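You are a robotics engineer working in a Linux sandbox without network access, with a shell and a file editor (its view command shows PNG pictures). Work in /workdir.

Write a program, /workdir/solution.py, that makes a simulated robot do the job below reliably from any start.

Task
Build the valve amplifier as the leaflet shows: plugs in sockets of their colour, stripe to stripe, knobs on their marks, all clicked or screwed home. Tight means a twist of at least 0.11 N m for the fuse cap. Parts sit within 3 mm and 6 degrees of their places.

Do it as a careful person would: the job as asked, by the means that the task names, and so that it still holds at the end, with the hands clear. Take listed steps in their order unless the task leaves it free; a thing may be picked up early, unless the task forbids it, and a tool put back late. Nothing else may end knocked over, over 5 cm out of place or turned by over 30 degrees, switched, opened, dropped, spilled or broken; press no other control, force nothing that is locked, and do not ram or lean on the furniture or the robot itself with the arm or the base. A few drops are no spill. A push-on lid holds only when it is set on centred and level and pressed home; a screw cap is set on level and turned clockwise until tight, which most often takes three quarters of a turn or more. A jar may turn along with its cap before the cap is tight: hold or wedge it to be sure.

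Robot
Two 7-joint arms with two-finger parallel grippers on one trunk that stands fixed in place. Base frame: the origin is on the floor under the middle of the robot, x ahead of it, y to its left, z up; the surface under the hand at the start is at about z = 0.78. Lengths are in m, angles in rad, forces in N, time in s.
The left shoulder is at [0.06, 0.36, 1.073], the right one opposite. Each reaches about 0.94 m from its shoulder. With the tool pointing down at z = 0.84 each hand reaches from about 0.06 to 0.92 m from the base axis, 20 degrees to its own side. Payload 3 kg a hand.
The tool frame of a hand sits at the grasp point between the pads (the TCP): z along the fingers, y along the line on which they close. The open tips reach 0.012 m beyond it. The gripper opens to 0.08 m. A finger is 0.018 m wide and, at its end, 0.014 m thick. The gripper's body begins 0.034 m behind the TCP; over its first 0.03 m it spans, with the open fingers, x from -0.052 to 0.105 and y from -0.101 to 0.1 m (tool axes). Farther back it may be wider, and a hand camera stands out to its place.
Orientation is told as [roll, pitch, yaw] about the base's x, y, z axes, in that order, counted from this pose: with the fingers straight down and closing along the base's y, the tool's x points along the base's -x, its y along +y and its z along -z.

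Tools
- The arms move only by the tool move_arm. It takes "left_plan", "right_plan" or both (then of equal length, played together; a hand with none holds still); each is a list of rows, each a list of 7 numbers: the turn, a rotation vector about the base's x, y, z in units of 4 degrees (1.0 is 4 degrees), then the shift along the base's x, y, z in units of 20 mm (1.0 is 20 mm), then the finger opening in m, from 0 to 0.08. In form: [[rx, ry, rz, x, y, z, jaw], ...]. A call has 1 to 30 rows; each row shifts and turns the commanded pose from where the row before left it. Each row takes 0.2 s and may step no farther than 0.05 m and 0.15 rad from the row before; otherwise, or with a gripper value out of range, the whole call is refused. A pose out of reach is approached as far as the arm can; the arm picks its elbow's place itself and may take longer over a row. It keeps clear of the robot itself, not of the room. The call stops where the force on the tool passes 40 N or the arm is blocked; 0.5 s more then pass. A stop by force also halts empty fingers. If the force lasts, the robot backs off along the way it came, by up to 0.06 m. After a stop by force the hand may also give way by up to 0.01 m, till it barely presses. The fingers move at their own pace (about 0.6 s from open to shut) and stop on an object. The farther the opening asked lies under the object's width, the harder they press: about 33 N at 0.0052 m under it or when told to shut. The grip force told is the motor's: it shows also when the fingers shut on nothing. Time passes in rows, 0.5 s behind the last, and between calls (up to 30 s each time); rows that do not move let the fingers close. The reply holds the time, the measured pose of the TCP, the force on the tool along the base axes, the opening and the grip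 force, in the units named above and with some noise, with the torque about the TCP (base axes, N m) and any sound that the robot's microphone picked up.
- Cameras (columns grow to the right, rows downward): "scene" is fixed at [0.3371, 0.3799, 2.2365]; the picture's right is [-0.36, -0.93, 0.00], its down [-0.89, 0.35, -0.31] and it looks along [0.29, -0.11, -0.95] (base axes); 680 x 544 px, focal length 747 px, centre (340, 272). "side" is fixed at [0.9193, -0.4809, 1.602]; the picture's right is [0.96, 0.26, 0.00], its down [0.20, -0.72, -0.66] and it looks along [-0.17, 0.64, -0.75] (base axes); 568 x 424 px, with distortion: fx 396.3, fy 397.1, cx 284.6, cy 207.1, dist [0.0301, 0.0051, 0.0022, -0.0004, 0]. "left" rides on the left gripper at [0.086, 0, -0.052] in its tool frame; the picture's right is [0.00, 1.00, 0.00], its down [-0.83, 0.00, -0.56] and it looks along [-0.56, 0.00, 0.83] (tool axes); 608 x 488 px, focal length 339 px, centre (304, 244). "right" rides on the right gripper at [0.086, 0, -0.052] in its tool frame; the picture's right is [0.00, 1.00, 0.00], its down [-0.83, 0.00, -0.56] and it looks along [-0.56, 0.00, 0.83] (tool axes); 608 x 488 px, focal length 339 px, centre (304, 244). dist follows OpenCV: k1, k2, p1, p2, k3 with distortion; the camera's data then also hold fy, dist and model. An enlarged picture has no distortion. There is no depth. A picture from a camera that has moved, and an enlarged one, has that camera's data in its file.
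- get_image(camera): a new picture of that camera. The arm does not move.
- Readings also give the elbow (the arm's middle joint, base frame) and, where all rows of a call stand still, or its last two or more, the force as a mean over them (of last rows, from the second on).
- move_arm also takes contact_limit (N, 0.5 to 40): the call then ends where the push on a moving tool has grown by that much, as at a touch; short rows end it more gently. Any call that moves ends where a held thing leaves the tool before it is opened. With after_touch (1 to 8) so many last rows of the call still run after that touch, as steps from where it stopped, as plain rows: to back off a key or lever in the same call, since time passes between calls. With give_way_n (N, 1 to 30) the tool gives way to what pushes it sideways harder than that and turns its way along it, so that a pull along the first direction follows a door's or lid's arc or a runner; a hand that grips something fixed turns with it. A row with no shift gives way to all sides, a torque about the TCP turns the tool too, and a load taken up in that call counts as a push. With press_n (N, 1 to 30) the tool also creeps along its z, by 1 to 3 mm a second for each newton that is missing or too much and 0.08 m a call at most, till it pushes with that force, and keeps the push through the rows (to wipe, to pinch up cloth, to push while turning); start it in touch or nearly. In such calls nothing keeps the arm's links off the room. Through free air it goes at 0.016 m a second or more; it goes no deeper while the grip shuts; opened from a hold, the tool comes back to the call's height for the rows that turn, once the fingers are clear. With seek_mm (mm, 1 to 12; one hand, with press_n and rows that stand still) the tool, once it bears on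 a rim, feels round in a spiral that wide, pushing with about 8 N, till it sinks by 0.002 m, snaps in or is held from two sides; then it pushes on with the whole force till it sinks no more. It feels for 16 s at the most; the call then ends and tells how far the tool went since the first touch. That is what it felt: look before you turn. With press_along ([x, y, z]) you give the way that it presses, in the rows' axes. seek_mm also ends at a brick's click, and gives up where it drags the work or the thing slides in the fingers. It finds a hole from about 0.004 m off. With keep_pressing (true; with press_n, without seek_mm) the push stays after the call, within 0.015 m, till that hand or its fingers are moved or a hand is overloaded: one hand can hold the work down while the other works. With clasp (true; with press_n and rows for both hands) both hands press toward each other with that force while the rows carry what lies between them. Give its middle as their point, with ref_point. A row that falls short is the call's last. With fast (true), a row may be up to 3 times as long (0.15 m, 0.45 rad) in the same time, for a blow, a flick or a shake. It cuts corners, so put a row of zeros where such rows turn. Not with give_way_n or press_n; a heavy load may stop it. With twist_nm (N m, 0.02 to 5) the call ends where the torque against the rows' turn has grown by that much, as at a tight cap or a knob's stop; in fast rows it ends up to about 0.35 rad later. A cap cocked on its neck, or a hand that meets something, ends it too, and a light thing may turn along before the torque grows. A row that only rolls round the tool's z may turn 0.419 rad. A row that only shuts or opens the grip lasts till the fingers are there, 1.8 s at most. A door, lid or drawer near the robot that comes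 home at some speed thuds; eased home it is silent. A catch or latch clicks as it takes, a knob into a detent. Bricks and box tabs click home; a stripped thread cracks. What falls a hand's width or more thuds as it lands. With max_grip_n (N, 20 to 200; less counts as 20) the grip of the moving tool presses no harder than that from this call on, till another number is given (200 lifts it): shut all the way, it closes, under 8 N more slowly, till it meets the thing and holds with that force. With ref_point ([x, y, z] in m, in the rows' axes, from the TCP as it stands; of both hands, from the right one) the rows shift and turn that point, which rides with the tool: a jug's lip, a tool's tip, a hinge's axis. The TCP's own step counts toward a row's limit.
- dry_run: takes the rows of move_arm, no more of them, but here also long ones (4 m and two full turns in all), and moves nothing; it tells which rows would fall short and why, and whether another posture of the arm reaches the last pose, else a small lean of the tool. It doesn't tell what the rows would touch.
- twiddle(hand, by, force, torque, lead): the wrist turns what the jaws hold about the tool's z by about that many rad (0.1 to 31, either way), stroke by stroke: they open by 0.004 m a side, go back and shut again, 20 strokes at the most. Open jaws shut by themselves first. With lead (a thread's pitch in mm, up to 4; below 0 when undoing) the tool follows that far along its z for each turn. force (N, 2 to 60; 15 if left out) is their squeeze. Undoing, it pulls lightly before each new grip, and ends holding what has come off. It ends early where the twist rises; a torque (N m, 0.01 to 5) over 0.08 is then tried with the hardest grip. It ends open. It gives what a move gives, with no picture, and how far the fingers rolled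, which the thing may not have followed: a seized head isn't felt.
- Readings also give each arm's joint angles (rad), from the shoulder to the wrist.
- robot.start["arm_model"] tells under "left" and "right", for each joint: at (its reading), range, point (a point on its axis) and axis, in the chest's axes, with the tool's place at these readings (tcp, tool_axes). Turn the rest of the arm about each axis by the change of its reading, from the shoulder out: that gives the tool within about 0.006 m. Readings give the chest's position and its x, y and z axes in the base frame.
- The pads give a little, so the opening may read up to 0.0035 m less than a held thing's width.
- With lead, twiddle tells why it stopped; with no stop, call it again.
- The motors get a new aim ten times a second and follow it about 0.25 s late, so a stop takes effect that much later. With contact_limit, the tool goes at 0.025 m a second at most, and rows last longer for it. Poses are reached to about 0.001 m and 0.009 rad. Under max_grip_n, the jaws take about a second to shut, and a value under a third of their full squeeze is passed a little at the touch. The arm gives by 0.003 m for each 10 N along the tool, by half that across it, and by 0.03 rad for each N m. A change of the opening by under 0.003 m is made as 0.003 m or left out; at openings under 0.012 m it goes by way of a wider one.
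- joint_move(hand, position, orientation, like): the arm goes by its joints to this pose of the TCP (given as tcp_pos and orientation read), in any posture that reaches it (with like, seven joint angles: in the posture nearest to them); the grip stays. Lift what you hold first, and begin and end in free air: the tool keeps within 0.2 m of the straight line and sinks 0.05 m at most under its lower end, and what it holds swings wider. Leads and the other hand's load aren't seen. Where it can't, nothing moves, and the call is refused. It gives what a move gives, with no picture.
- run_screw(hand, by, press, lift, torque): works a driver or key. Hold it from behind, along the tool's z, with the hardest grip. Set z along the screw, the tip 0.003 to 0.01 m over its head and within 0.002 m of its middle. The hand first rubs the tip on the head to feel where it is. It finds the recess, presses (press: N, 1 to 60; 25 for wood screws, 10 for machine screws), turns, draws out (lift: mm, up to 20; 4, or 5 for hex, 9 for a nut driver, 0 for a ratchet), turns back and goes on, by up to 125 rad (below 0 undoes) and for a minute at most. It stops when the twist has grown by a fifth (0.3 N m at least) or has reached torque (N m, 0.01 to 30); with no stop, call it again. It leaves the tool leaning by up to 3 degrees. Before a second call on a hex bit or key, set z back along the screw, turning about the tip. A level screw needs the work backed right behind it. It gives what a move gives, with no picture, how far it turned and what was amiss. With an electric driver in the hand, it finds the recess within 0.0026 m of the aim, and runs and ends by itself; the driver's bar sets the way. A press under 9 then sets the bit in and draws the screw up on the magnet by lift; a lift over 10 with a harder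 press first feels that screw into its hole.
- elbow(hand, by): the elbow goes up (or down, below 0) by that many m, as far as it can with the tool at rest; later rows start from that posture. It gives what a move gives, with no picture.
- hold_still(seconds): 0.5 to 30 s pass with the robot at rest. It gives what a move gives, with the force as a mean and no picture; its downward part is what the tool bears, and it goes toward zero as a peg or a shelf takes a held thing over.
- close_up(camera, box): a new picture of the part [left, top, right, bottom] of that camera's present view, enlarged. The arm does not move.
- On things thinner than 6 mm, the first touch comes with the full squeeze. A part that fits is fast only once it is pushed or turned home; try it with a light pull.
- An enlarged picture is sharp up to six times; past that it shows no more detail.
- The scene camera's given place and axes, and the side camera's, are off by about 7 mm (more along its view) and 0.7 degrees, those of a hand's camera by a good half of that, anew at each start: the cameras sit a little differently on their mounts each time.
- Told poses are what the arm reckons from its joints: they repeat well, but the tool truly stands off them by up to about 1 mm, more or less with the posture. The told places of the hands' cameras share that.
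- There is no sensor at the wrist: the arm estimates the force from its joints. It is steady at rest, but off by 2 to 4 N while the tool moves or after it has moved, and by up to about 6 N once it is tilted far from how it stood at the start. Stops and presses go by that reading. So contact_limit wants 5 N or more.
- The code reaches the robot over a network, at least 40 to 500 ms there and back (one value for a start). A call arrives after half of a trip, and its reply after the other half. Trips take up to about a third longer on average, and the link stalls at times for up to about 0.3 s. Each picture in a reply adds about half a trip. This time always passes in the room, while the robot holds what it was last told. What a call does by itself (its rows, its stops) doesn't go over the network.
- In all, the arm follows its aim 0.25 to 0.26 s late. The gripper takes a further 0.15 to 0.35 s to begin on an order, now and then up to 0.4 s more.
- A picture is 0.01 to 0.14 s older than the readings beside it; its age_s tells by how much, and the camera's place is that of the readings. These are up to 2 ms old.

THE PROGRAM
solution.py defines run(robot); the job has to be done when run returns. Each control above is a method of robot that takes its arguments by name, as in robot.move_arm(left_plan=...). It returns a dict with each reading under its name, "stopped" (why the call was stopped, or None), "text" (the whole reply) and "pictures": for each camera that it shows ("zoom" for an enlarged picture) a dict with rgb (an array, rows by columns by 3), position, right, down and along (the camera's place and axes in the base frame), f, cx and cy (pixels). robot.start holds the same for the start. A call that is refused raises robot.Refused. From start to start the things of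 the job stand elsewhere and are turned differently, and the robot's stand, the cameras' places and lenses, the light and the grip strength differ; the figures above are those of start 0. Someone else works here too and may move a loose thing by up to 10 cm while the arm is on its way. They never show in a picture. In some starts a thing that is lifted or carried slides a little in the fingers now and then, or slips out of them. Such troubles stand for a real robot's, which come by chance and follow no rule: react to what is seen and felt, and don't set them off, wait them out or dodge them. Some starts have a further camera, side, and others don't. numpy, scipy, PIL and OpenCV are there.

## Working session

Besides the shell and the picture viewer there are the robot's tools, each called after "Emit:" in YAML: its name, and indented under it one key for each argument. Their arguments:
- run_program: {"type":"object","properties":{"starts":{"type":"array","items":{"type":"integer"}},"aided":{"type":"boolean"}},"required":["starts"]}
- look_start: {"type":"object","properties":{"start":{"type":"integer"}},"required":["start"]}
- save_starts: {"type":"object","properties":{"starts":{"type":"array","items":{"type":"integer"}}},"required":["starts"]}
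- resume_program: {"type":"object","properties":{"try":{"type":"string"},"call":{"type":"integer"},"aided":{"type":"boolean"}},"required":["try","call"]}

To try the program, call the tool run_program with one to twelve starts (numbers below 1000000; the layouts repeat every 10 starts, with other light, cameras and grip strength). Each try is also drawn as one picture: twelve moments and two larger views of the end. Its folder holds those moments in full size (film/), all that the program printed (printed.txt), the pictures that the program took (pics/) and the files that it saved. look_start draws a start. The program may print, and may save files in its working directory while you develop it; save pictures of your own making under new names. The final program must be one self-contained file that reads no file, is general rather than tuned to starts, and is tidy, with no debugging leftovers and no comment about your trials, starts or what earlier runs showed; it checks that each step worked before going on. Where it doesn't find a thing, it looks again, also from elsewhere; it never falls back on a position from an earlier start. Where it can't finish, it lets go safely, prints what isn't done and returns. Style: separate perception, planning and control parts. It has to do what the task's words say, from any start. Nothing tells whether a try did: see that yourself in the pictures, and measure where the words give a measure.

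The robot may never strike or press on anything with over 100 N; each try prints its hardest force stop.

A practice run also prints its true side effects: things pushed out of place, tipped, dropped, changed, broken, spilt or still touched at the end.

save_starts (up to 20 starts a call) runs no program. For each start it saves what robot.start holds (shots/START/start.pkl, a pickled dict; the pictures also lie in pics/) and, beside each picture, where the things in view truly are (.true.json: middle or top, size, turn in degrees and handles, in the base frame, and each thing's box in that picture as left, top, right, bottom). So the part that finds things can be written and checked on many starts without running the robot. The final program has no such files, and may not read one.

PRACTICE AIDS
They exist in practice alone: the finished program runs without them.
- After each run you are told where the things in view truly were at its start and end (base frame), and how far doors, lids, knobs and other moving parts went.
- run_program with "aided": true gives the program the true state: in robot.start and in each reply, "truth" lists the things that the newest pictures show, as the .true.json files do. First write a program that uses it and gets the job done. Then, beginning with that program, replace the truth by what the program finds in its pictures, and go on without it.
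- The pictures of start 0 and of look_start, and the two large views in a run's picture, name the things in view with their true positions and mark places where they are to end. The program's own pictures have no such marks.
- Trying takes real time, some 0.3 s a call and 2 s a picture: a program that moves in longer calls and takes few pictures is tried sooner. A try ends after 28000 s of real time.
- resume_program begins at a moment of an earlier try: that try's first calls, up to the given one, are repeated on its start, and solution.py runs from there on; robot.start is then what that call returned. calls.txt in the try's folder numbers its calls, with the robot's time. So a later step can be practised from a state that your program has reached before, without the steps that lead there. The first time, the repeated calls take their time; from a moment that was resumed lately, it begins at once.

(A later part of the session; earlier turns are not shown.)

```bash
cd /workdir && cat src/00_head.py src/10_kit.py src/20_view.py
```

```text
"""Builds the valve amplifier kit in the order of its leaflet.

The file has five parts: geometry, the kit's dimensions, perception, planning and control.
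Lengths are in metres and angles in radians; poses are given in the robot's base frame.
"""
import itertools
from contextlib import suppress
from dataclasses import dataclass, replace
from functools import cache, cached_property, lru_cache

import cv2
import numpy as np
from scipy import ndimage
from scipy.linalg import block_diag
from scipy.optimize import least_squares
from scipy.spatial.transform import Rotation

# ======================================================================================
# Geometry
# ======================================================================================

MM = 0.001
DEG = np.pi / 180
UP = np.array([0.0, 0.0, 1.0])
TOOL_DOWN = np.diag([-1.0, 1.0, -1.0])
HANDS = ("left", "right")


def unit(v):
    return v / np.maximum(np.linalg.norm(v, axis=-1, keepdims=True), 1e-12)


def dot(a, b):
    return np.sum(a * b, axis=-1)


def wrap(angle):
    return (angle + np.pi) % (2 * np.pi) - np.pi


def rotation(vector):
    return Rotation.from_rotvec(vector).as_matrix()


def rotation_vector(matrix):
    return Rotation.from_matrix(matrix).as_rotvec()


def rot_x(angle):
    return rotation(np.multiply.outer(angle, [1.0, 0.0, 0.0]))


def rot_y(angle):
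    return rotation(np.multiply.outer(angle, [0.0, 1.0, 0.0]))


def rot_z(angle):
    return rotation(np.multiply.outer(angle, UP))


def heading(angle):
    """The level unit vector at this angle from the x axis."""
    angle = np.asarray(angle, float)
    return np.stack([np.cos(angle), np.sin(angle), np.zeros_like(angle)], axis=-1)


def bearing(v):
    return np.arctan2(v[..., 1], v[..., 0])


def swing(a, b):
    """The shortest rotation vector that takes the unit vector a to b."""
    axis = np.cross(a, b)
    return unit(axis) * np.arctan2(np.linalg.norm(axis, axis=-1), dot(a, b))[..., None]


def level_distance(a, b):
    return np.linalg.norm((np.asarray(a) - b)[..., :2], axis=-1)


class Pose:
    """A position p with axes R, or an array of them."""

    def __init__(self, p=(0.0, 0.0, 0.0), R=np.eye(3)):
        self.p = np.asarray(p, float)
        self.R = np.asarray(R, float)

    def __matmul__(self, other):
        return Pose(self.p + (self.R @ other.p[..., None])[..., 0], self.R @ other.R)

    def __getitem__(self, index):
        return Pose(self.p[index], self.R[index])

    def __len__(self):
        return len(self.p)

    @staticmethod
    def stack(poses):
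        return Pose(np.concatenate([q.p.reshape(-1, 3) for q in poses]),
                    np.concatenate([q.R.reshape(-1, 3, 3) for q in poses]))

    @property
    def axis(self):
        return self.R[..., 2]

    @property
    def yaw(self):
        return bearing(self.R[..., 0])

    @property
    def lean(self):
        return np.arccos(np.clip(self.R[..., 2, 2], -1, 1))

    def inverse(self):
        back = np.swapaxes(self.R, -1, -2)
        return Pose(-(back @ self.p[..., None])[..., 0], back)

    def apply(self, points):
        points = np.asarray(points, float)
        if points.ndim == 1:
            return self.p + self.R @ points
        return points @ np.swapaxes(self.R, -1, -2) + self.p[..., None, :]

    def shifted(self, by):
        p = self.p + by
        return Pose(p, np.broadcast_to(self.R, p.shape + (3,)))

    def raised(self, by):
        return self.shifted(np.multiply.outer(by, UP))

    def turned(self, vector, about):
        turn = rotation(vector)
        return Pose(about + turn @ (self.p - about), turn @ self.R)


def close_by(a, b, leeway=1.0):
    offset = a.inverse() @ b
    return max(np.linalg.norm(offset.p) / (2.5 * MM), np.linalg.norm(rotation_vector(offset.R)) / 0.025) < leeway


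def spins(angles):
    """Poses at the origin that are turned about z."""
    return Pose(np.zeros((len(angles), 3)), rot_z(angles))


# ======================================================================================
# The kit
#
# The chassis frame lies on the deck under the black socket, x toward the transformers.
# A part's frame lies in the face that it sits on; at home its axes are the chassis's, so
# a plug's stripe is on its -x side and a knob's pointer on its +x side.
# ======================================================================================

TABLE_HEIGHT = 0.78
MAT_THICKNESS = 8 * MM
DECK_HEIGHT = 46 * MM
SOCKET_HEIGHT = 12 * MM
RING_HEIGHT = 13 * MM
PLUG_RADIUS = 15.5 * MM
KNOB_SKIRT = 9 * MM


def spaced(low, high, step):
    return np.linspace(low, high, int(np.ceil(np.max(np.abs(np.subtract(high, low))) / step)) + 1)


def grid(*ticks):
    return np.stack(np.meshgrid(*ticks), axis=-1).reshape(-1, len(ticks))


def inner_ticks(low, high, step):
    ticks = spaced(low, high, step)
    return (ticks[1:] + ticks[:-1]) / 2


def exposed(shape, points, eye):
    """Which points on a shape's skin it does not hide from the eye."""
    along = np.array([1, 2, *range(4, 80, 4)])[:, None, None] * MM
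    return ~shape.holds(points + along * unit(eye - points), -0.2 * MM).any(axis=0)


class Turned:
    """A solid of revolution about z, from (z, radius) pairs in millimetres; its rims show as edges."""

    def __init__(self, *profile, rims=(), bore=-np.inf):
        self.profile, self.rims, self.bore = np.array(profile) * MM, np.array(rims) * MM, bore * MM
        self.bottom, self.top = self.profile[[0, -1], 0]
        self.hollow = bore > 0
        self.radius = self.profile[:, 1].max()
        self.hull = np.concatenate([r * heading(np.arange(16) * np.pi / 8) + z * UP for z, r in self.profile])

    def radius_at(self, z):
        return np.interp(z, *self.profile.T, left=0, right=0)

    def holds(self, points, margin=0.0):
        r, z = np.hypot(points[..., 0], points[..., 1]), points[..., 2]
        radius = self.radius_at(np.clip(z, self.bottom + 1e-6, self.top - 1e-6))
        return (r < radius + margin) & (r > self.bore - margin) & (z > self.bottom - margin) & (z < self.top + margin)

    def surface(self, step):
        corners = [(self.bottom, 0), *self.profile, (self.top, 0)]
        circles = np.concatenate([spaced(a, b, step)[1:] for a, b in zip(corners, corners[1:])])
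        return np.concatenate([r * heading(spaced(0, 2 * np.pi, step / max(r, step))) + z * UP for z, r in circles])

    def outline(self, eye, step):
        """Points on the edges that are seen from the eye, and the edges' directions."""
        points, tangents = [], []
        for (z0, r0), (z1, r1) in zip(self.profile, self.profile[1:]):
            if z1 - z0 < step:
                continue
            slope, heights = (r1 - r0) / (z1 - z0), inner_ticks(0, z1 - z0, step)[:, None]
            cosine = (r0 + slope * (eye[2] - z0)) / max(np.hypot(*eye[:2]), 1e-6)
            for side in (-1, 1) if abs(cosine) < 0.95 else ():
                outward = heading(bearing(eye) + side * np.arccos(cosine))
                line = r0 * outward + z0 * UP + heights * (slope * outward + UP)
                points.append(line[exposed(self, line, eye)])
                tangents.append(np.ones_like(points[-1]) * unit(slope * outward + UP))
        for z, r in self.rims:
            outward = heading(inner_ticks(0, 2 * np.pi, step / r))
            skin = self.radius_at(np.array([z - 1e-5, z + 1e-5])).min()
            outward = outward[exposed(self, max(r, skin) * outward + z * UP, eye)]
            points.append(r * outward + z * UP)
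            tangents.append(np.cross(UP, outward))
        return np.concatenate(points), np.concatenate(tangents)


class Block:
    """A box, from its x, y and z ranges in millimetres; seams run round it at the given heights."""

    hollow = False

    def __init__(self, *ranges, seams=()):
        self.low, self.high = np.array(ranges).T * MM
        self.seams = np.array(seams) * MM
        self.bottom, self.top = self.low[2], self.high[2]
        self.radius = np.linalg.norm((self.high - self.low)[:2]) / 2
        self.hull = self.surface(60 * MM)

    def holds(self, points, margin=0.0):
        return np.all((points > self.low - margin) & (points < self.high + margin), axis=-1)

    def surface(self, step):
        faces = []
        for axis in range(3):
            ticks = [spaced(a, b, step) if k != axis else [a, b] for k, (a, b) in enumerate(zip(self.low, self.high))]
            faces.append(grid(*ticks))
        return np.concatenate(faces)

    def outline(self, eye, step):
        """Points on the edges that are seen from the eye, and the edges' directions."""
        points, tangents = [], []
        for axis in range(3):
            ticks = [*zip(self.low[:2], self.high[:2]), (self.bottom, self.top, *self.seams)]
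            ticks[axis] = inner_ticks(self.low[axis], self.high[axis], step)
            points.append(grid(*ticks))
            tangents.append(np.tile(np.eye(3)[axis], (len(points[-1]), 1)))
        points, tangents = np.concatenate(points), np.concatenate(tangents)
        seen = exposed(self, points, eye)
        return points[seen], tangents[seen]


def rod(bottom, top, radius, bore=-np.inf):
    return Turned((bottom, radius), (top, radius), bore=bore)


@dataclass
class Mark:
    """A line that tells how a part is turned."""
    ends: np.ndarray            # as (z, radius)
    bearing: float
    width: float
    contrast: int               # 1 for a bright line, -1 for a dark one


STRIPE = Mark(np.array([(3, 15.9), (16, 15.9)]) * MM, np.pi, 3 * MM, 1)
POINTER = Mark(np.array([(20, 4.5), (20, 9.5)]) * MM, 0.0, 2 * MM, -1)


@dataclass(eq=False)
class Kind:
    """A sort of part. Its lengths are given in millimetres."""
    name: str
    shape: object
    looks: list                 # pairs of a material and a solid that shows it from every side
    seats: tuple = ()           # where such parts go, in the chassis frame
    symmetry: int = 0           # ways round that it fits; 0 for any
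    fastening: str = "rest"     # "rest", "snap" or "screw"
    lead_in: float = 0          # height over its seat at which it meets its counterpart
    grip_heights: tuple = ()    # where the pads may hold it, the best first
    mark: Mark = None

    def __post_init__(self):
        self.seats, self.grip_heights = np.array(self.seats) * MM, np.array(self.grip_heights) * MM
        self.lead_in *= MM
        self.plug = self.mark is STRIPE
        self.middle = UP * (self.shape.bottom + self.shape.top) / 2
        self.size = np.linalg.norm(self.shape.hull - self.middle, axis=1).max()
        self.width = np.ptp(self.shape.hull[:, 0])


def plug(name, body, rims, looks, places, grip_heights):
    base = [(-11, 2.5), (-9, 4), (0, 4), (0, 15.5), (18.5, 15.5)]
    shape = Turned(*base, *body, rims=[*base[-2:], *rims])
    return Kind(name, shape, looks, [(x, y, SOCKET_HEIGHT / MM) for x, y in places], 1, "snap", 11, grip_heights, STRIPE)


PLUG_BASE, CAN, CAN_TOP = rod(0, 18.5, 15.5), rod(0, 70, 15.5), rod(68.5, 73, 13)
COVER_BOX = Block((-28.7, 28.7), (-26.7, 26.7), (0.2, 51.8), seams=[48.9])
COVER = Kind(
    "transformer cover", COVER_BOX, [("black", COVER_BOX)],
    [(72, y, 0) for y in (0, -132, 132)], 2, "rest", 48, (40, 12))
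CAPACITOR = plug(
    "capacitor can", [(70, 15.5), (71, 13)], [(70, 15.5), (71, 13)], [("blue", CAN)],
    [(72, -64), (72, 64)], (60, 52, 66, 44, 36, 28, 20, 12, 4))
RECTIFIER = plug(
    "rectifier valve", [(18.5, 14.5), (56.5, 21), (76, 15), (89, 13.5), (95, 3)], [(27, 11.5), (73.5, 11.3), (84.4, 11.5)],
    [("black", PLUG_BASE), ("glass", Turned((18.5, 14.5), (56.5, 21), (89, 13), (95, 3)))], [(0, 0)], (84, 56.5, 10, 3))
POWER = plug(
    "power valve", [(18.5, 14.5), (85, 14.5), (92.5, 9.5), (95, 3)], [(27, 11.5), (73.5, 11.3), (84.4, 11.5)],
    [("brown", PLUG_BASE), ("glass", Turned((18.5, 14.5), (87, 14.5), (95, 5)))], [(0, y) for y in (-135, -72, 72, 135)], (76, 68, 83, 60, 52, 44, 36, 28, 10, 3))
DRIVER = plug(
    "driver valve", [(18.5, 14), (53.5, 14), (60, 10), (63, 3)], [(27, 11.5), (42, 11.4), (52.4, 11.5)],
    [("red", PLUG_BASE), ("glass", Turned((18.5, 14), (55, 14), (63, 5)))], [(-68, -98), (-68, 98)], (46, 39, 52, 32, 10, 3))
SHIELD = Kind(
    "valve shield", Turned((0, 19), (56, 19), rims=[(z, r) for z in (0, 56) for r in (16.5, 19)]),
    [("metal", rod(54.5, 57, 19, bore=16.5))], [(-68, -98, 0), (-68, 98, 0)], 0, "rest", 76, (46, 38, 28))
SHIELD_FOOT = rod(-1, 1.5, 19, bore=16.5)
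KNOB = Kind(
    "control knob", Turned((0, 12), (8.5, 12), (8.5, 11.2), (18.6, 10.8), rims=[(0, 12), (8.4, 12), (18.6, 10.6)]),
    [("cream", Turned((0, 12), (18, 11)))], [(-74, y, 1) for y in (0, -45, 45)], 1, "snap", 8, (15, 12, 5), POINTER)
JEWEL = Kind(
    "pilot jewel", Turned((0, 10.1), (9, 10.1), (13.7, 9.1), (15.5, 4), rims=[(0, 10.1), (9, 10), (13.7, 9)]),
    [("green", Turned((0, 10.2), (13.5, 9.7)))], [(-82, -151, 3)], 0, "snap", 10, (11, 4))
FUSE_CAP = Kind(
    "fuse cap", Turned((0, 12.7), (20, 12.7), rims=[(0, 12.6), (9.6, 12.7), (19.8, 12.5)]),
    [("black", rod(0, 20, 12.7))], [(-82, 151, 4.7)], 0, "screw", 9, (20, 5))
LEAFLET = (COVER, CAPACITOR, RECTIFIER, POWER, DRIVER, SHIELD, KNOB, JEWEL, FUSE_CAP)

RING = Kind("stand ring", Turned((0, 18), (13, 18), rims=[(0, 18), (12.7, 18), (12.7, 11.7)]),
            [("wood", rod(11, 13, 17, bore=13))])
CHASSIS_BODY = Block((-113, 105), (-177, 177), (-DECK_HEIGHT / MM, 0))
CHASSIS_SOLIDS = (
    [(CHASSIS_BODY, np.zeros(3))]
    + [(Block((-113, 105), (-4.5, 4.5), (0, 2)), np.array([0, side * 172.5, 0]) * MM) for side in (-1, 1)]
    + [(Block((-24, 24), (-22, 22), (0, 48)), seat) for seat in COVER.seats]
    + [(Turned((-12, 15.5), (0, 15.5)), seat) for kind in LEAFLET if kind.plug for seat in kind.seats]
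    + [(Turned((-1, 3), (8, 3)), seat) for seat in KNOB.seats]
    + [(Turned((-4, 11), (0, 11), (0, 6), (10, 6)), kind.seats[0]) for kind in (JEWEL, FUSE_CAP)])
MAT = Block((-205, 197), (-450, 450), (-(DECK_HEIGHT + MAT_THICKNESS) / MM, -DECK_HEIGHT / MM))


MEASURED, SIGHTED, DISTURBED = 0.5 * MM, 2.5 * MM, 7 * MM
GLIMPSED, LEGIBLE, PLAIN = 0.3, 0.74, 0.88


@dataclass(eq=False, frozen=True)
class Part:
    kind: Kind
    pose: Pose
    score: float = 0.0      # how well it fitted the pictures
    doubt: float = SIGHTED  # how far it may be from that pose
    seat: int = None        # the seat that it has been built into
    mark_seen: float = 0.0  # from 0 to 1, how well the stripe, pointer or rim that tells its way round has been seen

    @property
    def marked(self):
        return self.mark_seen > LEGIBLE

    @property
    def middle(self):
        return self.pose.apply(self.kind.middle)

    @property
    def standing(self):
        return self.pose.lean < 30 * DEG


FULL_OPENING = 80 * MM
PAD_AHEAD = 3.4 * MM        # from the TCP to the middle of the pads
CAMERA_MOUNT = Pose([0.087, 0.0, -0.053], rot_y(-34.2 * DEG) @ rot_z(np.pi / 2))


def finger_solids(opening):
    """The two fingers as blocks in the tool frame."""
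    steps = [((-9, 9), (0, 14.5), (-5, 12)), ((-9.5, 9.5), (8, 19), (-12, -5)),
             ((-10, 10), (11, 23), (-19, -12)), ((-10.5, 10.5), (10, 26), (-34, -19))]
    return [(Block(*ranges), Pose(R=rot_z(turn)) @ Pose([0, opening / 2, 0]))
            for ranges in steps for turn in (0, np.pi)]


HAND_SOLIDS = [
    (Block((-21, 21), (-101, 101), (-48, -34)), Pose()),
    (Block((-25, 25), (-103, 103), (-66, -48)), Pose()),
    (Block((-31, 31), (-104, 104), (-105, -66)), Pose()),
    (Block((-52, -25), (-16, 16), (-82, -45)), Pose()),
    (Block((-15, 15), (-13, 13), (-12, 12)), Pose([0.088, 0, -0.066], CAMERA_MOUNT.R)),
    (Block((-32, 32), (-6, 6), (-6, 6)), Pose([0.056, 0, -0.083], rot_y(-20 * DEG))),
    (Turned((-290, 48), (-100, 45)), Pose())]


# ======================================================================================
# Perception
# ======================================================================================

# For each material, how much its hue varies and its usual shades, dark to bright, where the deck is grey.
MATERIALS = {
    "mat": (0.07, (4, 7, 3), (8, 13, 6), (27, 38, 25), (80, 103, 83)),
    "wood": (0.06, (36, 21, 7), (70, 48, 26), (140, 105, 68), (205, 173, 133)),
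    "black": (0.07, (3, 3, 2), (9, 8, 6), (32, 30, 29)),
    "glass": (0.07, (27, 26, 23), (54, 52, 49), (110, 107, 105)),
    "metal": (0.06, (75, 69, 62), (104, 98, 96), (220, 225, 245)),
    "cream": (0.05, (60, 50, 30), (138, 122, 90), (200, 188, 154), (228, 222, 200)),
    "brown": (0.13, (12, 3, 1), (37, 10, 4), (60, 24, 10), (90, 52, 42)),
    "red": (0.15, (30, 3, 2), (85, 10, 6), (144, 34, 26), (180, 75, 68)),
    "blue": (0.13, (4, 6, 16), (10, 24, 55), (41, 61, 110), (85, 102, 150)),
    "green": (0.2, (2, 18, 2), (10, 52, 13), (24, 72, 28), (45, 130, 55))}
SHADE_LOW, SHADE_STEP, SHADE_COUNT = np.array([1.7, -1.6, -1.5]), np.array([0.15, 0.025, 0.03]), (27, 148, 87)


def shade(rgb):
    """Logarithmic brightness, redness and blueness."""
    red, green, blue = np.log(np.moveaxis(rgb, -1, 0) + 6)
    return np.stack([(red + green + blue) / 3, red - green, blue - green], axis=-1)


@cache
def likeness_tables():
    """For each material and shade, from 0 to 255, how likely it is against the likeliest material."""
    ticks = [low + step * np.arange(count) for low, step, count in zip(SHADE_LOW, SHADE_STEP, SHADE_COUNT)]
    chances = np.zeros((len(MATERIALS), *SHADE_COUNT), np.float32)
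    for chance, (variation, *shades) in zip(chances, MATERIALS.values()):
        shades = shade(np.array(shades, float))
        for usual in np.linspace(shades[:-1], shades[1:], 5).reshape(-1, 3):
            hue = variation + 0.03 * max(3.2 - usual[0], 0)
            terms = [((t - u) / w) ** 2 for t, u, w in zip(ticks, usual, (0.35, hue, 1.2 * hue))]
            np.maximum(chance, np.exp(-0.5 * np.minimum(sum(np.ix_(*terms)), 60)), out=chance)
    tables = 255 * (chances / (chances.max(axis=0) + 0.01)) ** 0.7
    return dict(zip(MATERIALS, tables.astype(np.uint8).reshape(len(MATERIALS), -1)))


class View:
    """A picture with its camera. The mount error is a shift and a turn in the camera's axes."""

    def __init__(self, picture, white=np.ones(3), tool=None, opening=None):
        self.rgb = np.ascontiguousarray(picture["rgb"])
        left, _, right = np.linalg.svd(np.column_stack([picture[k] for k in ("right", "down", "along")]))
        self.told = Pose(picture["position"], left @ right)
        self.focal = float(picture["f"])
        self.centre = np.array([picture["cx"], picture["cy"]], float) - 0.5
        self.size = np.array(self.rgb.shape[1::-1])
        self.white, self.tool, self.opening = white, tool, opening
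        self.likenesses = {}
        self.camera = self.told

    def remount(self, error):
        self.camera = self.told @ Pose(error[:3], rotation(error[3:6]))
        return self

    def project(self, points):
        local = (points - self.camera.p) @ self.camera.R
        return local[..., :2] / np.maximum(local[..., 2:], 1e-3) * self.focal + self.centre

    def rays(self, pixels):
        flat = (np.asarray(pixels, float) - self.centre) / self.focal
        return np.concatenate([flat, np.ones_like(flat[..., :1])], axis=-1) @ self.camera.R.T

    def at_height(self, pixels, z):
        rays = self.rays(pixels)
        return self.camera.p + rays * (z - self.camera.p[2]) / np.minimum(rays[..., 2:], -1e-3)

    def pixel_size(self, point):
        return abs((point - self.camera.p) @ self.camera.axis) / self.focal

    def contains(self, points, border=2):
        pixels = self.project(points)
        return np.all((pixels >= border) & (pixels < self.size - 1 - border), axis=-1)

    def sample(self, image, points):
        return sample(image, self.project(points))

    @cached_property
    def tones(self):
        """Logarithmic brightness and two hues, weighted so that shadows count for little."""
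        mix = np.array([[0.33, 0.33, 0.33], [1.5, -1.5, 0.0], [-0.6, -0.6, 1.2]], np.float32)
        return np.log(cv2.GaussianBlur(self.rgb.astype(np.float32), (0, 0), 0.7) + 14) @ mix.T

    @cached_property
    def shades(self):
        """Each pixel's place in the tables of likeness."""
        rgb = self.rgb.astype(np.float32)
        sharp, soft = (cv2.GaussianBlur(rgb, (0, 0), blur) for blur in (0.8, 2.0))
        rgb = np.where(soft.max(axis=2, keepdims=True) < 25, soft, sharp) / self.white.astype(np.float32)
        index = np.rint((shade(rgb) - SHADE_LOW) / SHADE_STEP).astype(np.int32)
        return np.ravel_multi_index(np.moveaxis(index, 2, 0), SHADE_COUNT, mode="clip").astype(np.int32)

    def likeness(self, material):
        if material not in self.likenesses:
            self.likenesses[material] = likeness_tables()[material][self.shades]
        return self.likenesses[material]

    def covered(self, solids, margin):
        """A mask of the pixels that these convex solids cover."""
        mask = np.zeros(self.rgb.shape[:2], np.uint8)
        for shape, pose in solids:
            points = pose.apply(shape.hull)
            points = points[(points - self.camera.p) @ self.camera.axis > 0.02]
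            if len(points) > 2:
                hull = cv2.convexHull(np.rint(self.project(points)).astype(np.int32))
                cv2.fillConvexPoly(mask, hull, 1)
                cv2.polylines(mask, [hull], True, 1, 1 + int(2 * margin / self.pixel_size(points.mean(axis=0))))
        return mask

    @cached_property
    def fingers(self):
        solids = [] if self.tool is None else finger_solids(self.opening)
        return self.covered([(shape, self.tool @ pose) for shape, pose in solids], 2 * MM)

    def shows(self, points, space=None):
        """Which points are in the picture and hidden neither by the fingers nor by what fills the space."""
        seen = self.contains(points, 4) & (self.sample(self.fingers, points) == 0)
        return seen if space is None else seen & space.in_sight(self.camera.p, points)

    def patch(self, image, frame, half, step):
        """The image as it lies on the xy plane of a frame: rows run along x, columns along y."""
        ticks = np.arange(-round(half / step), round(half / step) + 1) * step
        points = frame.p + ticks[:, None, None] * frame.R[:, 0] + ticks[None, :, None] * frame.R[:, 1]
        return self.sample(image, points)


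def sample(image, pixels):
    """Interpolates an image at an array of (column, row) places."""
    shape = pixels.shape[:-1]
    if pixels.size == 0:
        return np.zeros(shape + image.shape[2:], image.dtype)
    grid = np.clip(pixels, -1e4, 1e4).astype(np.float32).reshape(-1, shape[-1] if shape else 1, 2)
    values = cv2.remap(image, grid, None, cv2.INTER_LINEAR, borderMode=cv2.BORDER_REPLICATE)
    return values.reshape(shape + image.shape[2:])


def blobs(mask, least_area):
    """The middles (column, row) and areas of the connected regions of a mask."""
    _, _, stats, middles = cv2.connectedComponentsWithStats(mask.astype(np.uint8))
    return [(m, s[cv2.CC_STAT_AREA]) for m, s in zip(middles[1:], stats[1:]) if s[cv2.CC_STAT_AREA] >= least_area]


def peak_offset(before, at, after):
    """Where the parabola through three equally spaced values peaks."""
    return np.clip(0.5 * (before - after) / np.minimum(before + after - 2 * at, -1e-9), -1, 1)
```

```bash
cd /workdir && cat src/30_reach.py src/32_space.py
```

```text
# ======================================================================================
# Planning
# ======================================================================================

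@dataclass
class Posture:
    """How an arm stands, elbow up, at one or more tool poses."""
    roll: np.ndarray        # reading of the last joint
    forearm: Pose           # at the wrist, with z along the axis that it bends about and x toward the elbow
    ease: np.ndarray        # 1 where comfortable, below 0 where out of reach


class Reach:
    """A quick model of what one arm can reach, taken from the robot's description of it."""

    def __init__(self, model, chest):
        points, axes = np.array(model["point"]), np.array(model["axis"])
        tool_axis = unit(np.array(model["tcp"]) - points[6])
        self.shoulder = np.array(chest) + points[0]
        self.upper = np.linalg.norm(points[3] - points[1])
        self.fore = np.linalg.norm(points[4] - points[3])
        self.crank = np.arccos(abs(axes[4] @ unit(points[4] - points[3])))
        self.offset = np.linalg.norm(np.cross(model["tcp"] - points[5], tool_axis))
        self.length = (model["tcp"] - points[5]) @ tool_axis
        self.sense = -np.sign(axes[6] @ tool_axis)
        self.roll_range = model["range"][6]
        self.model, self.chest = model, np.array(chest)

    def tool_at(self, joints):
        """The tool pose at one or more sets of joint angles."""
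        tool = Pose(self.model["tcp"], np.transpose(self.model["tool_axes"]))
        for k in reversed(range(7)):
            turn = rotation(np.multiply.outer(joints[..., k] - self.model["at"][k], self.model["axis"][k]))
            tool = Pose(self.model["point"][k] - turn @ self.model["point"][k], turn) @ tool
        return tool.shifted(self.chest)

    def joints_for(self, tool):
        """The joint angles at which the arm holds this pose with its elbow straight up."""
        def misfit(free):
            reached = self.tool_at(np.insert(free, 2, 0))
            return np.concatenate([4 * (reached.p - tool.p), rotation_vector(reached.R @ tool.R.T)])

        guess = [self.model["axis"][0][2] * bearing(tool.p - self.shoulder), 0.3, 1.8, 0, 1.2, self.posture(tool).roll]
        low, high = np.delete(self.model["range"], 2, axis=0).T
        return np.insert(least_squares(misfit, np.clip(guess, low + 0.01, high - 0.01), bounds=(low, high), xtol=1e-4).x, 2, 0)

    def posture(self, tool):
        flange = tool.p - self.length * tool.axis
        forearm = unit(unit((flange - self.shoulder) * [1, 1, 0]) - 0.4 * UP)
        outward = np.zeros_like(flange)
        for _ in range(8):
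            previous = outward
            outward = unit(0.5 * previous + unit(forearm - dot(forearm, tool.axis)[..., None] * tool.axis))
            span = flange - self.offset * outward - self.shoulder
            distance = np.linalg.norm(span, axis=-1)
            cosine = (distance ** 2 + self.fore ** 2 - self.upper ** 2) / (2 * distance * self.fore)
            slope = (np.arcsin(span[..., 2] / distance) - np.arccos(np.clip(cosine, -1, 1)))[..., None]
            radial = unit(span * [1, 1, 0])
            forearm = np.cos(slope - self.crank) * radial + np.sin(slope - self.crank) * UP
        hinge = unit(np.cross(outward, tool.axis))
        slack = self.upper + self.fore - distance
        bend = np.arccos(np.clip(dot(forearm, tool.axis), -1, 1))
        twist = np.arccos(np.clip(dot(hinge, np.cross(UP, radial)), -1, 1))
        low, high = self.roll_range
        middle = (low + high) / 2
        angle = np.arctan2(-dot(outward, tool.R[..., 1]), -dot(outward, tool.R[..., 0]))
        roll = middle + wrap(self.sense * angle - middle)
        ease = np.min([(slack - 3 * MM) / (30 * MM), (distance - 0.27) / 0.05, (bend - 0.3) / 0.25, (2.5 - bend) / 0.4,
                       (2.2 - twist) / 0.6, (roll - low - 0.12) / 0.25, (high - roll - 0.12) / 0.25,
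                       (0.05 - np.linalg.norm(outward - previous, axis=-1)) / 0.02, np.ones_like(bend)], axis=0)
        return Posture(roll, Pose(self.shoulder + span, np.stack([-forearm, np.cross(forearm, hinge), hinge], axis=-1)), ease)

    def between(self, start, goal):
        """Evenly spaced tool poses from start to goal that keep the last joint inside its range."""
        ends = Pose.stack([start, goal])
        tilts, rolls = swing(-UP, ends.axis), self.posture(ends).roll
        turn = np.linalg.norm(tilts[1] - tilts[0]) + abs(rolls[1] - rolls[0])
        count = int(max(np.linalg.norm(goal.p - start.p) / (8 * MM), turn / 0.04)) + 2
        path = Pose(np.linspace(start.p, goal.p, count), rotation(np.linspace(*tilts, count)) @ TOOL_DOWN)
        missing = np.linspace(*rolls, count) - self.posture(path).roll
        return Pose(path.p, path.R @ rot_z(-self.sense * missing))


def solid_points(solids, step):
    return np.concatenate([pose.apply(shape.surface(step)) for shape, pose in solids])


HAND_POINTS = np.concatenate([solid_points(HAND_SOLIDS[:1], 7 * MM), solid_points(HAND_SOLIDS[1:3], 21 * MM),
                              solid_points(HAND_SOLIDS[3:6], 9 * MM), solid_points(HAND_SOLIDS[6:], 25 * MM)])
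FOREARM_POINTS = solid_points([(rod(-120, 120, 52), Pose()), (rod(0, 300, 58), Pose(R=rot_y(np.pi / 2)))], 40 * MM)


@lru_cache(50)
def hand_points(opening):
    return np.concatenate([HAND_POINTS, solid_points(finger_solids(opening), 6.5 * MM)])


@cache
def skin(shape, step):
    return shape.surface(step)


def load_points(kind, grip):
    return grip.inverse().apply(skin(kind.shape, 10 * MM))


class Space:
    """The bench as a height map. What clears it can also be lifted straight up."""

    CELL = 1 * MM
    MARGINS = np.array([1, 3, 6, 11, 22]) * MM
    HEADROOM = np.array([1, 2.5, 3, 4, 20]) * MM
    LOW, HIGH = np.array([-0.30, -0.82]), np.array([0.45, 0.82])
    LAMP = Block((148, 450), (200, 460), (200, 600))    # the room round the lamp that hangs over a corner of the mat

    def __init__(self, chassis, parts, floor=0.0):
        self.frame = chassis.inverse()
        x, y = (np.arange(a, b, self.CELL) for a, b in zip(self.LOW, self.HIGH))
        on_mat = np.outer((x > MAT.low[0]) & (x < MAT.high[0]), (y > MAT.low[1]) & (y < MAT.high[1]))
        heights = np.where(on_mat, MAT.top, MAT.bottom) + floor
        # The leaflet and the appliances behind the mat lean away from it.
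        behind = np.maximum(x - MAT.high[0] - 10 * MM, 0)[:, None]
        leaflet = np.where(behind > 0, MAT.top + 50 * MM + 1.8 * behind, -1)
        heights = np.maximum(heights, np.where(abs(y) < 0.225, leaflet, MAT.bottom + 1.6 * behind - 15 * MM))
        self.heights = heights.astype(np.float32)
        for shape, place in CHASSIS_SOLIDS:
            self._add(shape, Pose(place))
        for part in parts:
            self._add(part.kind.shape, self.frame @ part.pose)
        self.heights = cv2.morphologyEx(self.heights, cv2.MORPH_CLOSE, np.ones((3, 3), np.uint8))
        self.grown = [self.heights]
        for extra in np.diff(self.MARGINS, prepend=0):
            size = 2 * round(extra / self.CELL) + 1
            self.grown.append(cv2.dilate(self.grown[-1], cv2.getStructuringElement(cv2.MORPH_ELLIPSE, (size, size))))
        del self.grown[0]

    def _cells(self, local):
        index = np.rint((local[..., :2] - self.LOW.astype(local.dtype)) / self.CELL).astype(np.int32)
        rows, columns = self.heights.shape
        return np.clip(index[..., 0], 0, rows - 1) * columns + np.clip(index[..., 1], 0, columns - 1)

    def _add(self, shape, pose):
        points = pose.apply(skin(shape, self.CELL))
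        np.maximum.at(self.heights.ravel(), self._cells(points), points[:, 2].astype(np.float32))

    def gaps(self, poses, points, levels=slice(None)):
        """For each margin and each pose, the least height of the points over the bench."""
        local = self.frame @ poses
        points = points.astype(np.float32)
        gaps = [np.zeros((len(self.grown[levels]), 0))]
        for first in range(0, len(local), 400):
            some = local[first:first + 400]
            world = points @ np.swapaxes(some.R, 1, 2).astype(np.float32) + some.p[:, None].astype(np.float32)
            cells = self._cells(world)
            gaps.append([(world[..., 2] - heights.ravel()[cells]).min(axis=1) for heights in self.grown[levels]])
        return np.concatenate(gaps, axis=1)

    def room(self, poses, points):
        """1 where the points have plenty of room at a pose, down to 0 where they barely clear, else -1."""
        room = np.full(len(poses), -1.0)
        some = self.gaps(poses, points[::11], slice(0, 1))[0] > self.HEADROOM[0]
        grades = np.clip(self.gaps(poses[some], points, slice(0, 4)) / self.HEADROOM[:4, None], 0, 1)
        room[some] = np.where(grades[0] >= 1, 0.05 + np.array([0.45, 0.3, 0.2]) @ grades[1:], -1.0)
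        return room

    def lift(self, poses, points):
        """How far each pose has to rise for the points to be safe in fast travel."""
        return np.maximum(self.HEADROOM[-1] - self.gaps(poses, points, slice(-1, None))[0], 0)

    def passable(self, poses, points):
        """Whether the points keep about half of that room at all the poses."""
        return self.gaps(poses, points, slice(-2, -1)).min() > self.HEADROOM[-1] / 2

    def at_lamp(self, tools):
        return self.LAMP.holds((self.frame @ tools).apply(HAND_POINTS[::9])).any(axis=-1)

    def support(self, kind, place):
        """The height at which this kind of part would stand at a place: on its seat, or over the deck, mat or table."""
        local = self.frame.apply(place)
        tops = [solid.top for solid in (CHASSIS_BODY, MAT) if solid.holds(np.append(local[:2], solid.top - MM))]
        seats = [seat[2] for seat in kind.seats if level_distance(seat, local) < 4 * MM]
        return max(seats, default=max(tops, default=MAT.bottom) + RING_HEIGHT * kind.plug) - self.frame.p[2]

    def covers(self, part):
        """Whether something lies over a part, so that it cannot be lifted."""
        points = part.pose.apply(core_points(part.kind.shape))
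        points = self.frame.apply(points[points[:, 2] > part.middle[2]])
        return np.any(self.heights.ravel()[self._cells(points)] > points[:, 2] + 6 * MM)

    def is_free(self, place, radius):
        """Whether a disc at this place would have nothing on it."""
        disc = np.multiply.outer(np.linspace(0, radius, 5), heading(np.arange(24) * 15 * DEG)).reshape(-1, 3)
        return self.gaps(Pose().shifted([place]), disc, slice(2, 3))[0, 0] > -2 * MM

    def bare_spots(self, radius, wishes):
        """For each wished place the nearest other spot on the mat that has this much free room all round."""
        room = cv2.distanceTransform((abs(self.heights - MAT.top) < 1 * MM).astype(np.uint8), cv2.DIST_C, 3) * self.CELL
        cells = 5 * np.argwhere(room[::5, ::5] > radius)
        places = self.frame.inverse() @ Pose().shifted(np.insert(self.LOW + self.CELL * cells, 2, MAT.top, axis=1))
        costs, spots = -2 * np.minimum(room[tuple(cells.T)], radius + 30 * MM), []
        for wish in wishes:
            if np.isfinite(costs).any():
                spots.append(places[np.argmin(costs + level_distance(places.p, wish))])
                costs[level_distance(places.p, spots[-1].p) < 60 * MM] = np.inf
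        return spots

    def in_sight(self, eyes, targets):
        """For an eye, or for each of several, which of the targets nothing hides."""
        eyes, targets = self.frame.apply(eyes), self.frame.apply(targets)
        toward = unit(eyes[..., None, :] - targets)
        along = (targets + distance * toward for distance in np.arange(8, 160, 4) * MM)
        return np.all([points[..., 2] > self.heights.ravel()[self._cells(points)] for points in along], axis=0)


def route(reach, space, start, goal, points):
    """Tool poses that rise, cross over everything and end straight over the goal, or None."""
    def leg(a, b):
        path = reach.between(a, b)
        needed = path.p[:, 2] + space.lift(path, points)
        arch = np.minimum(np.maximum.accumulate(needed), np.maximum.accumulate(needed[::-1])[::-1])
        return path.raised(arch - path.p[:, 2])

    def waypoint(pose, inward, righting):
        pose = pose.turned(righting * swing(pose.axis, -UP), pose.p)
        pose = pose.raised(space.lift(Pose.stack([pose]), points)[0])
        return pose.shifted(inward * unit((reach.shoulder - pose.p) * [1, 1, 0]))

    best, most = None, -np.inf
    for way in [(), (0.04, 0), (0.1, 0), (-0.05, 0), (0.1, 0.8)]:
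        stops = [start, waypoint(start, *way), waypoint(goal, *way), goal] if way else [start, goal]
        path = Pose.stack([leg(a, b) for a, b in zip(stops, stops[1:])])
        posture = reach.posture(path)
        jerk = np.linalg.norm(np.diff(path.R, axis=0), axis=(1, 2)).max()
        if min(posture.ease[[0, -1]]) < -0.25:
            return None
        merit = min(posture.ease.min(), 0.1) - 10 * max(jerk - 0.25, 0) - 0.5 * space.at_lamp(path).any()
        if merit > most:
            best, most = path, merit
        if most > min(posture.ease[0], posture.ease[-1], 0.1) - 0.05:
            break
    return best if most > -0.6 else None


def may_swing(reach, space, path, points):
    """Whether a move by the joints is safe. The longer it is, the farther it may stray from the path foreseen."""
    length = np.linalg.norm(np.diff(path.p, axis=0), axis=1).sum()
    chord = Pose(np.linspace(path.p[0], path.p[-1], len(path)), path.R)
    sag = 0.1 * length * np.sin(np.linspace(0, np.pi, len(path)))
    ways = Pose.stack([path.raised(-sag), chord.raised(-sag)])
    return (length < 0.45 and not space.at_lamp(path).any() and space.passable(ways, points)
            and space.passable(reach.posture(ways).forearm, FOREARM_POINTS))
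```

```bash
cd /workdir && cat src/34_plan.py
```

```text
class Bench:
    """What is known about the chassis, the parts and the stand rings."""

    def __init__(self, chassis):
        self.chassis, self.parts = chassis, []
        self.spaces = lru_cache(4)(Space)

    def space(self, *without, floor=0.0):
        return self.spaces(self.chassis, tuple(part for part in self.parts if part not in without), floor)

    def swap(self, old, new):
        self.parts = [part for part in self.parts if part is not old] + ([new] if new else [])
        return new

    def loose(self, *kinds):
        return [part for part in self.parts if part.seat is None and part.kind in kinds]

    def built(self):
        return [part for part in self.parts if part.seat is not None]

    def missing(self, kind):
        return len(kind.seats) - sum(part.kind is kind for part in self.parts)

    def free_seats(self, kind):
        taken = [part.seat for part in self.parts if part.kind is kind]
        return [seat for seat in range(len(kind.seats)) if seat not in taken]

    def seat_pose(self, kind, seat):
        return self.chassis @ Pose(kind.seats[seat])

    def neighbours(self, part, gap):
        """The loose parts of the kit that come nearer to this one than the gap, the nearest first."""
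        gaps = {other: gap_between(part, other) for other in self.loose(*LEAFLET) if other is not part}
        return sorted((other for other in gaps if gaps[other] < gap), key=gaps.get)


def gap_between(a, b):
    spines = [part.pose.apply(np.linspace(0, 2 * part.kind.middle, 9)) for part in (a, b)]
    return level_distance(spines[0][:, None], spines[1]).min() - a.kind.shape.radius - b.kind.shape.radius


@dataclass
class Move:
    """One hand takes a part and sets it down again."""
    part: Part
    hand: str
    grip: Pose              # the tool in the part's frame
    width: float
    goal: Pose
    cost: float
    seat: int = None
    ring: Part = None


def cheapest(moves):
    return min(filter(None, moves), key=lambda move: move.cost, default=None)


LEAST_GAP = 2.5 * MM        # between a part and each open finger


@cache
def gripping_points(width, gap=LEAST_GAP):
    """The hand, with the fingers both on a part and open."""
    return np.concatenate([hand_points(width + 2 * gap), solid_points(finger_solids(width)[:2], 6.5 * MM)])


@cache
def grip_styles(kind):
    """Tool poses in a part's frame that pinch it along its y axis, the widths held, and their costs.

    There are two rows of costs: for a move to a resting place and for one to the seat.
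    """
    # Columns: tilt, skew and slope of the tool in degrees; height, sideways shift and retreat of the pads in millimetres.
    rows = grid(range(-180, 180, 10 if kind.plug else 5), [0], [0], kind.grip_heights / MM, [0], [0, 2.5, 5, 7.5, 9.5])
    if kind is COVER:
        rows = np.vstack([rows, grid(range(-45, 46, 5), range(-24, 25, 8), range(-14, 15, 7), [40, 46, 51], range(-21, 22, 7), [0])])
    (tilt, skew, slope), (height, aside, retreat) = rows.T[:3] * DEG, rows.T[3:] * MM
    axes, askew = rot_z(skew) @ rot_x(slope) @ rot_y(tilt) @ TOOL_DOWN, np.hypot(skew, slope)
    grips = Pose(np.column_stack([aside, 0 * aside, height]) - (PAD_AHEAD + retreat)[:, None] * axes[..., 2], axes)
    points, rank = skin(kind.shape, 1 * MM), abs(height[:, None] - kind.grip_heights).argmin(axis=1)
    widths = np.array([np.ptp(points[abs(points[:, 2] - z) < 10 * MM, 0]) for z in kind.grip_heights])[rank]
    pinched = [grips.apply(7.5 * MM * UP) + side * (widths / 2 - 4 * MM)[:, None] * axes[..., 1] for side in (-1, 1)]
    sound = [k for k in np.flatnonzero(kind.shape.holds(np.array(pinched)).all(axis=0))
             if not kind.shape.holds(grips[k].apply(HAND_POINTS), 4 * MM).any()]
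    widths = np.minimum((widths + 18 * MM * np.sin(askew)) / np.cos(askew), FULL_OPENING - 2 * LEAST_GAP).round(3)
    costs = (0.06 * rank + 6 * askew + 0.015 * (retreat / MM) ** 2
             + 0.002 * (aside / MM) ** 2 + 0.006 * ((height - kind.grip_heights[rank]) / MM) ** 2)
    seating = tilt_cost(grips) + np.where((askew > 0) | (tilt != 0) & (kind.fastening == "screw"), np.inf, 0)
    if kind is KNOB:        # the flats of its skirt would turn it, so it is built in with the pads above them
        lowest = grips.apply(finger_solids(0)[0][0].hull)[..., 2].min(axis=1)
        grips = grips.raised(np.maximum(KNOB_SKIRT + 1 * MM - lowest, 0) * (rank == 0))
        seating += np.where(rank == 0, 0, np.inf)
        costs += np.where((rank == 0) & (retreat > 6 * MM), np.inf, 0)
    return grips[sound], widths[sound], np.array([costs, costs + seating])[:, sound]


def tilt_cost(tools):
    tilt = np.pi - tools.lean
    return np.where(tilt < 72 * DEG, 0.25 * tilt + 0.5 * tilt ** 2, np.inf)


class Planner:
    """Chooses the next move: straight to a seat if it can, else by way of a resting place."""

    BETWEEN_ARMS = np.array([0.6, 0.0, 0.0])
    NEAR = 0.09             # a part within this distance may be in the hand's way
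    DETOUR = 0.6            # the cost of setting a part down on the way

    def __init__(self, bench, reaches):
        self.bench, self.reaches = bench, reaches
        self.random, self.whim = np.random.default_rng(0), 0.0

    def add_costs(self, costs, hand, space, widths, tools, budget):
        """Adds how awkward it is to hold a part with the tool at these poses. What passes the budget becomes infinite."""
        shape, reach = tools.p.shape[:-1], self.reaches[hand]
        costs, widths, tools = np.broadcast_to(costs, shape).flatten(), np.broadcast_to(widths, shape).ravel(), Pose.stack([tools])
        slope = abs(tools.R[:, 2, 1])
        costs += np.where(slope < 0.55, 2 * slope + tilt_cost(tools) + self.whim * self.random.random(len(costs)), np.inf)
        some = np.flatnonzero(costs < budget)
        if len(some):
            posture = reach.posture(tools[some])
            ease = np.minimum(posture.ease, reach.posture(tools[some].raised(0.08)).ease)
            clear = (ease > 0) & ~space.at_lamp(tools[some].raised(0.08))
            clear[clear] = space.gaps(posture.forearm[clear], FOREARM_POINTS, slice(-1, None))[0] > 10 * MM
            costs[some] += np.where(clear, 0.8 * (1 - ease), np.inf)
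        for width in np.unique(widths):
            some = (costs < budget) & (widths == width)
            room = space.room(tools[some], gripping_points(width))
            costs[some] += np.where(room > 0, 1.2 * (1 - room), np.inf)
        return np.where(costs < budget, costs, np.inf).reshape(shape)

    def moves(self, part, goals, space, seating=False):
        """For each goal a good move that brings the part there, or None. A goal may be turned about its axis."""
        kind, best = part.kind, [None] * len(goals)
        if not goals or space.covers(part):
            return best
        turns = np.arange(0, 360, 90 if kind is COVER else 10) * DEG
        picking = turns + (0 if part.standing or kind is COVER else bearing(part.pose.R[2]))
        askew = 1 - np.cos(kind.symmetry * (turns - picking[:, None]))
        stripe_averted = kind.plug * (np.cos(turns) < 0.8)
        askew = np.where(askew < 1e-3, 0.25 * stripe_averted, np.inf) if seating else 0.2 * askew * part.standing
        starts, ends = part.pose @ spins(picking), Pose.stack(goals)[:, None, None] @ spins(turns)
        from_edge = space.frame.apply(Pose.stack(goals).p)[:, :1, None] - MAT.low[0]
        risks = np.maximum(1 - from_edge / 0.16, 0) * (not seating)     # what falls near the table's edge may roll off
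        styles, widths, costs = grip_styles(kind)
        costs = costs[int(seating)]
        bounds = costs + sum(tilt_cost(poses @ styles[:, None]).min(axis=1) for poses in (starts, ends[0]))
        order = np.argsort(bounds)
        for some, hand in itertools.product(np.split(order, np.arange(2, 30) ** 3), HANDS):
            budget = cheapest(best).cost + 0.3 if any(best) else 12
            some = some[bounds[some] < budget - 0.3]
            if not len(some):
                continue
            at_start = self.add_costs(costs[some, None], hand, space, widths[some, None], starts @ styles[some, None], budget)
            useful = np.isfinite(at_start).any(axis=1)
            some, paired = some[useful], at_start[useful, :, None] + askew
            tools = ends @ styles[some, None]
            totals = self.add_costs(paired.min(axis=1) + risks, hand, space, widths[some, None], tools, budget)
            for goal, total in enumerate(totals):
                for style, turn in zip(*np.unravel_index(np.argsort(total, axis=None)[:3], total.shape) if total.size else ()):
                    if total[style, turn] < (best[goal].cost if best[goal] else np.inf):
                        grip = Pose(R=rot_z(picking[paired[style, :, turn].argmin()])) @ styles[some[style]]
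                        move = Move(part, hand, grip, widths[some[style]], tools[goal, style, turn] @ grip.inverse(), total[style, turn])
                        best[goal] = move if self.can_carry(move, space) else best[goal]
        return best

    def can_carry(self, move, space):
        points = np.concatenate([hand_points(move.width)[::3], load_points(move.part.kind, move.grip)])
        return route(self.reaches[move.hand], space, move.part.pose @ move.grip, move.goal @ move.grip, points) is not None

    def seating(self, part, space):
        seats = self.bench.free_seats(part.kind)[:1 if part.kind is KNOB else None]
        moves = self.moves(part, [self.bench.seat_pose(part.kind, seat) for seat in seats], space, seating=True)
        return cheapest(replace(move, seat=seat) for move, seat in zip(moves, seats) if move)

    def rests(self, part, space, standing, away_from=None):
        """Moves that stand a plug in a free ring, or that stand or lay a part on the bare mat."""
        kind, wishes = part.kind, [part.middle, self.BETWEEN_ARMS]
        if standing and kind.plug:
            rings = [ring for ring in self.bench.loose(RING) if space.is_free(ring.pose.p + RING_HEIGHT * UP, kind.shape.radius)]
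            places = [(Pose(ring.pose.p + RING_HEIGHT * UP, self.bench.chassis.R), ring) for ring in rings]
        elif standing:
            places = [(spot, None) for spot in space.bare_spots(kind.width / 2 + 12 * MM, 4 * wishes)]
        else:
            places = [(spot @ lying_pose(kind, yaw * DEG), None)
                      for spot in space.bare_spots(kind.size + 6 * MM, wishes) for yaw in range(0, 360, 45)]
        if away_from:
            places = [(goal, ring) for goal, ring in places if gap_between(replace(part, pose=goal), away_from) > self.NEAR]
        moves = self.moves(part, [goal for goal, _ in places], space)
        return sorted((replace(move, ring=ring) for move, (_, ring) in zip(moves, places) if move), key=lambda move: move.cost)

    def detour(self, part, space, standing, onward):
        """The best move to a resting place, counting the cost of going on from there."""
        options = [(move, onward(replace(part, pose=move.goal))) for move in self.rests(part, space, standing)[:8 if part.standing else 4]]
        return cheapest(replace(move, cost=move.cost + self.DETOUR + after.cost) for move, after in options if after)

    def advance(self, part, space):
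        """The best move that brings a part nearer to its seat, or None."""
        def seating(rested):
            turns = (0, 90, 180, 270) if part.kind.mark and not (part.standing and part.marked) else (0,)
            options = (self.seating(replace(rested, pose=rested.pose @ Pose(R=rot_z(turn * DEG))), space) for turn in turns)
            return next(filter(None, options), None)

        def standing_up(rested):
            return cheapest(self.rests(rested, space, True))

        mark_hidden = part.kind.mark and not part.marked and part.doubt <= MEASURED
        direct = seating(part) if part.standing and not mark_hidden else None
        if direct and direct.cost < 2 * self.DETOUR:
            return replace(direct, part=part)
        move = cheapest([direct, self.detour(part, space, True, seating)])
        if not move and not part.standing:
            move = self.detour(part, space, False, standing_up)
        if not move:
            move = cheapest(self.rests(part, space, True))
            move = move if move and (move.cost > 4 * self.DETOUR or not part.standing) else None
        return move and replace(move, part=part)

    def clear_away(self, other, part):
        space = self.bench.space(other)
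        return cheapest(self.rests(other, space, True, part)) or cheapest(self.rests(other, space, False, part))

    def next_move(self, kind):
        """A move for a part of this kind, or for one that is in the way; None if there is none."""
        parts, move = self.bench.loose(kind), None
        for standing in (True, False):
            move = move or cheapest(self.advance(part, self.bench.space(part)) for part in parts if part.standing == standing)
        pairs = [] if move else [(other, part) for part in parts for other in self.bench.neighbours(part, self.NEAR)]
        pairs.sort(key=lambda pair: self.advance(pair[1], self.bench.space(*pair)) is None)
        return move or next(filter(None, itertools.starmap(self.clear_away, pairs)), None)

    @staticmethod
    def has_room(space, width, tool):
        return space.room(Pose.stack([tool]), hand_points(width))[0] > 0

    @staticmethod
    def opening(space, width, tool):
        """The widest useful opening for which the fingers have room."""
        gaps = [gap for gap in (9 * MM, 6 * MM, 4 * MM) if space.room(Pose.stack([tool]), gripping_points(width, gap))[0] >= 0.5]
        return min(width + 2 * max(gaps, default=LEAST_GAP), FULL_OPENING)

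    def stroke(self, hand, space, kind, tool):
        """Where a clockwise stroke about the tool's axis should begin, and how far it may turn."""
        turns = np.arange(-40, 41, 2) * DEG
        tools = tool @ spins(turns)
        free = (space.room(tools, gripping_points(kind.width, 7 * MM)) >= 0.5) & (self.reaches[hand].posture(tools).ease > 0)
        stretches = ndimage.label(free | (abs(turns) < 3 * DEG))[0]
        first, last = np.flatnonzero(stretches == stretches[len(turns) // 2])[[0, -1]]
        spare = max(last - first - 18, 0) // 2
        return tools[first + spare], min(turns[last - spare] - turns[first + spare], 36 * DEG)
```

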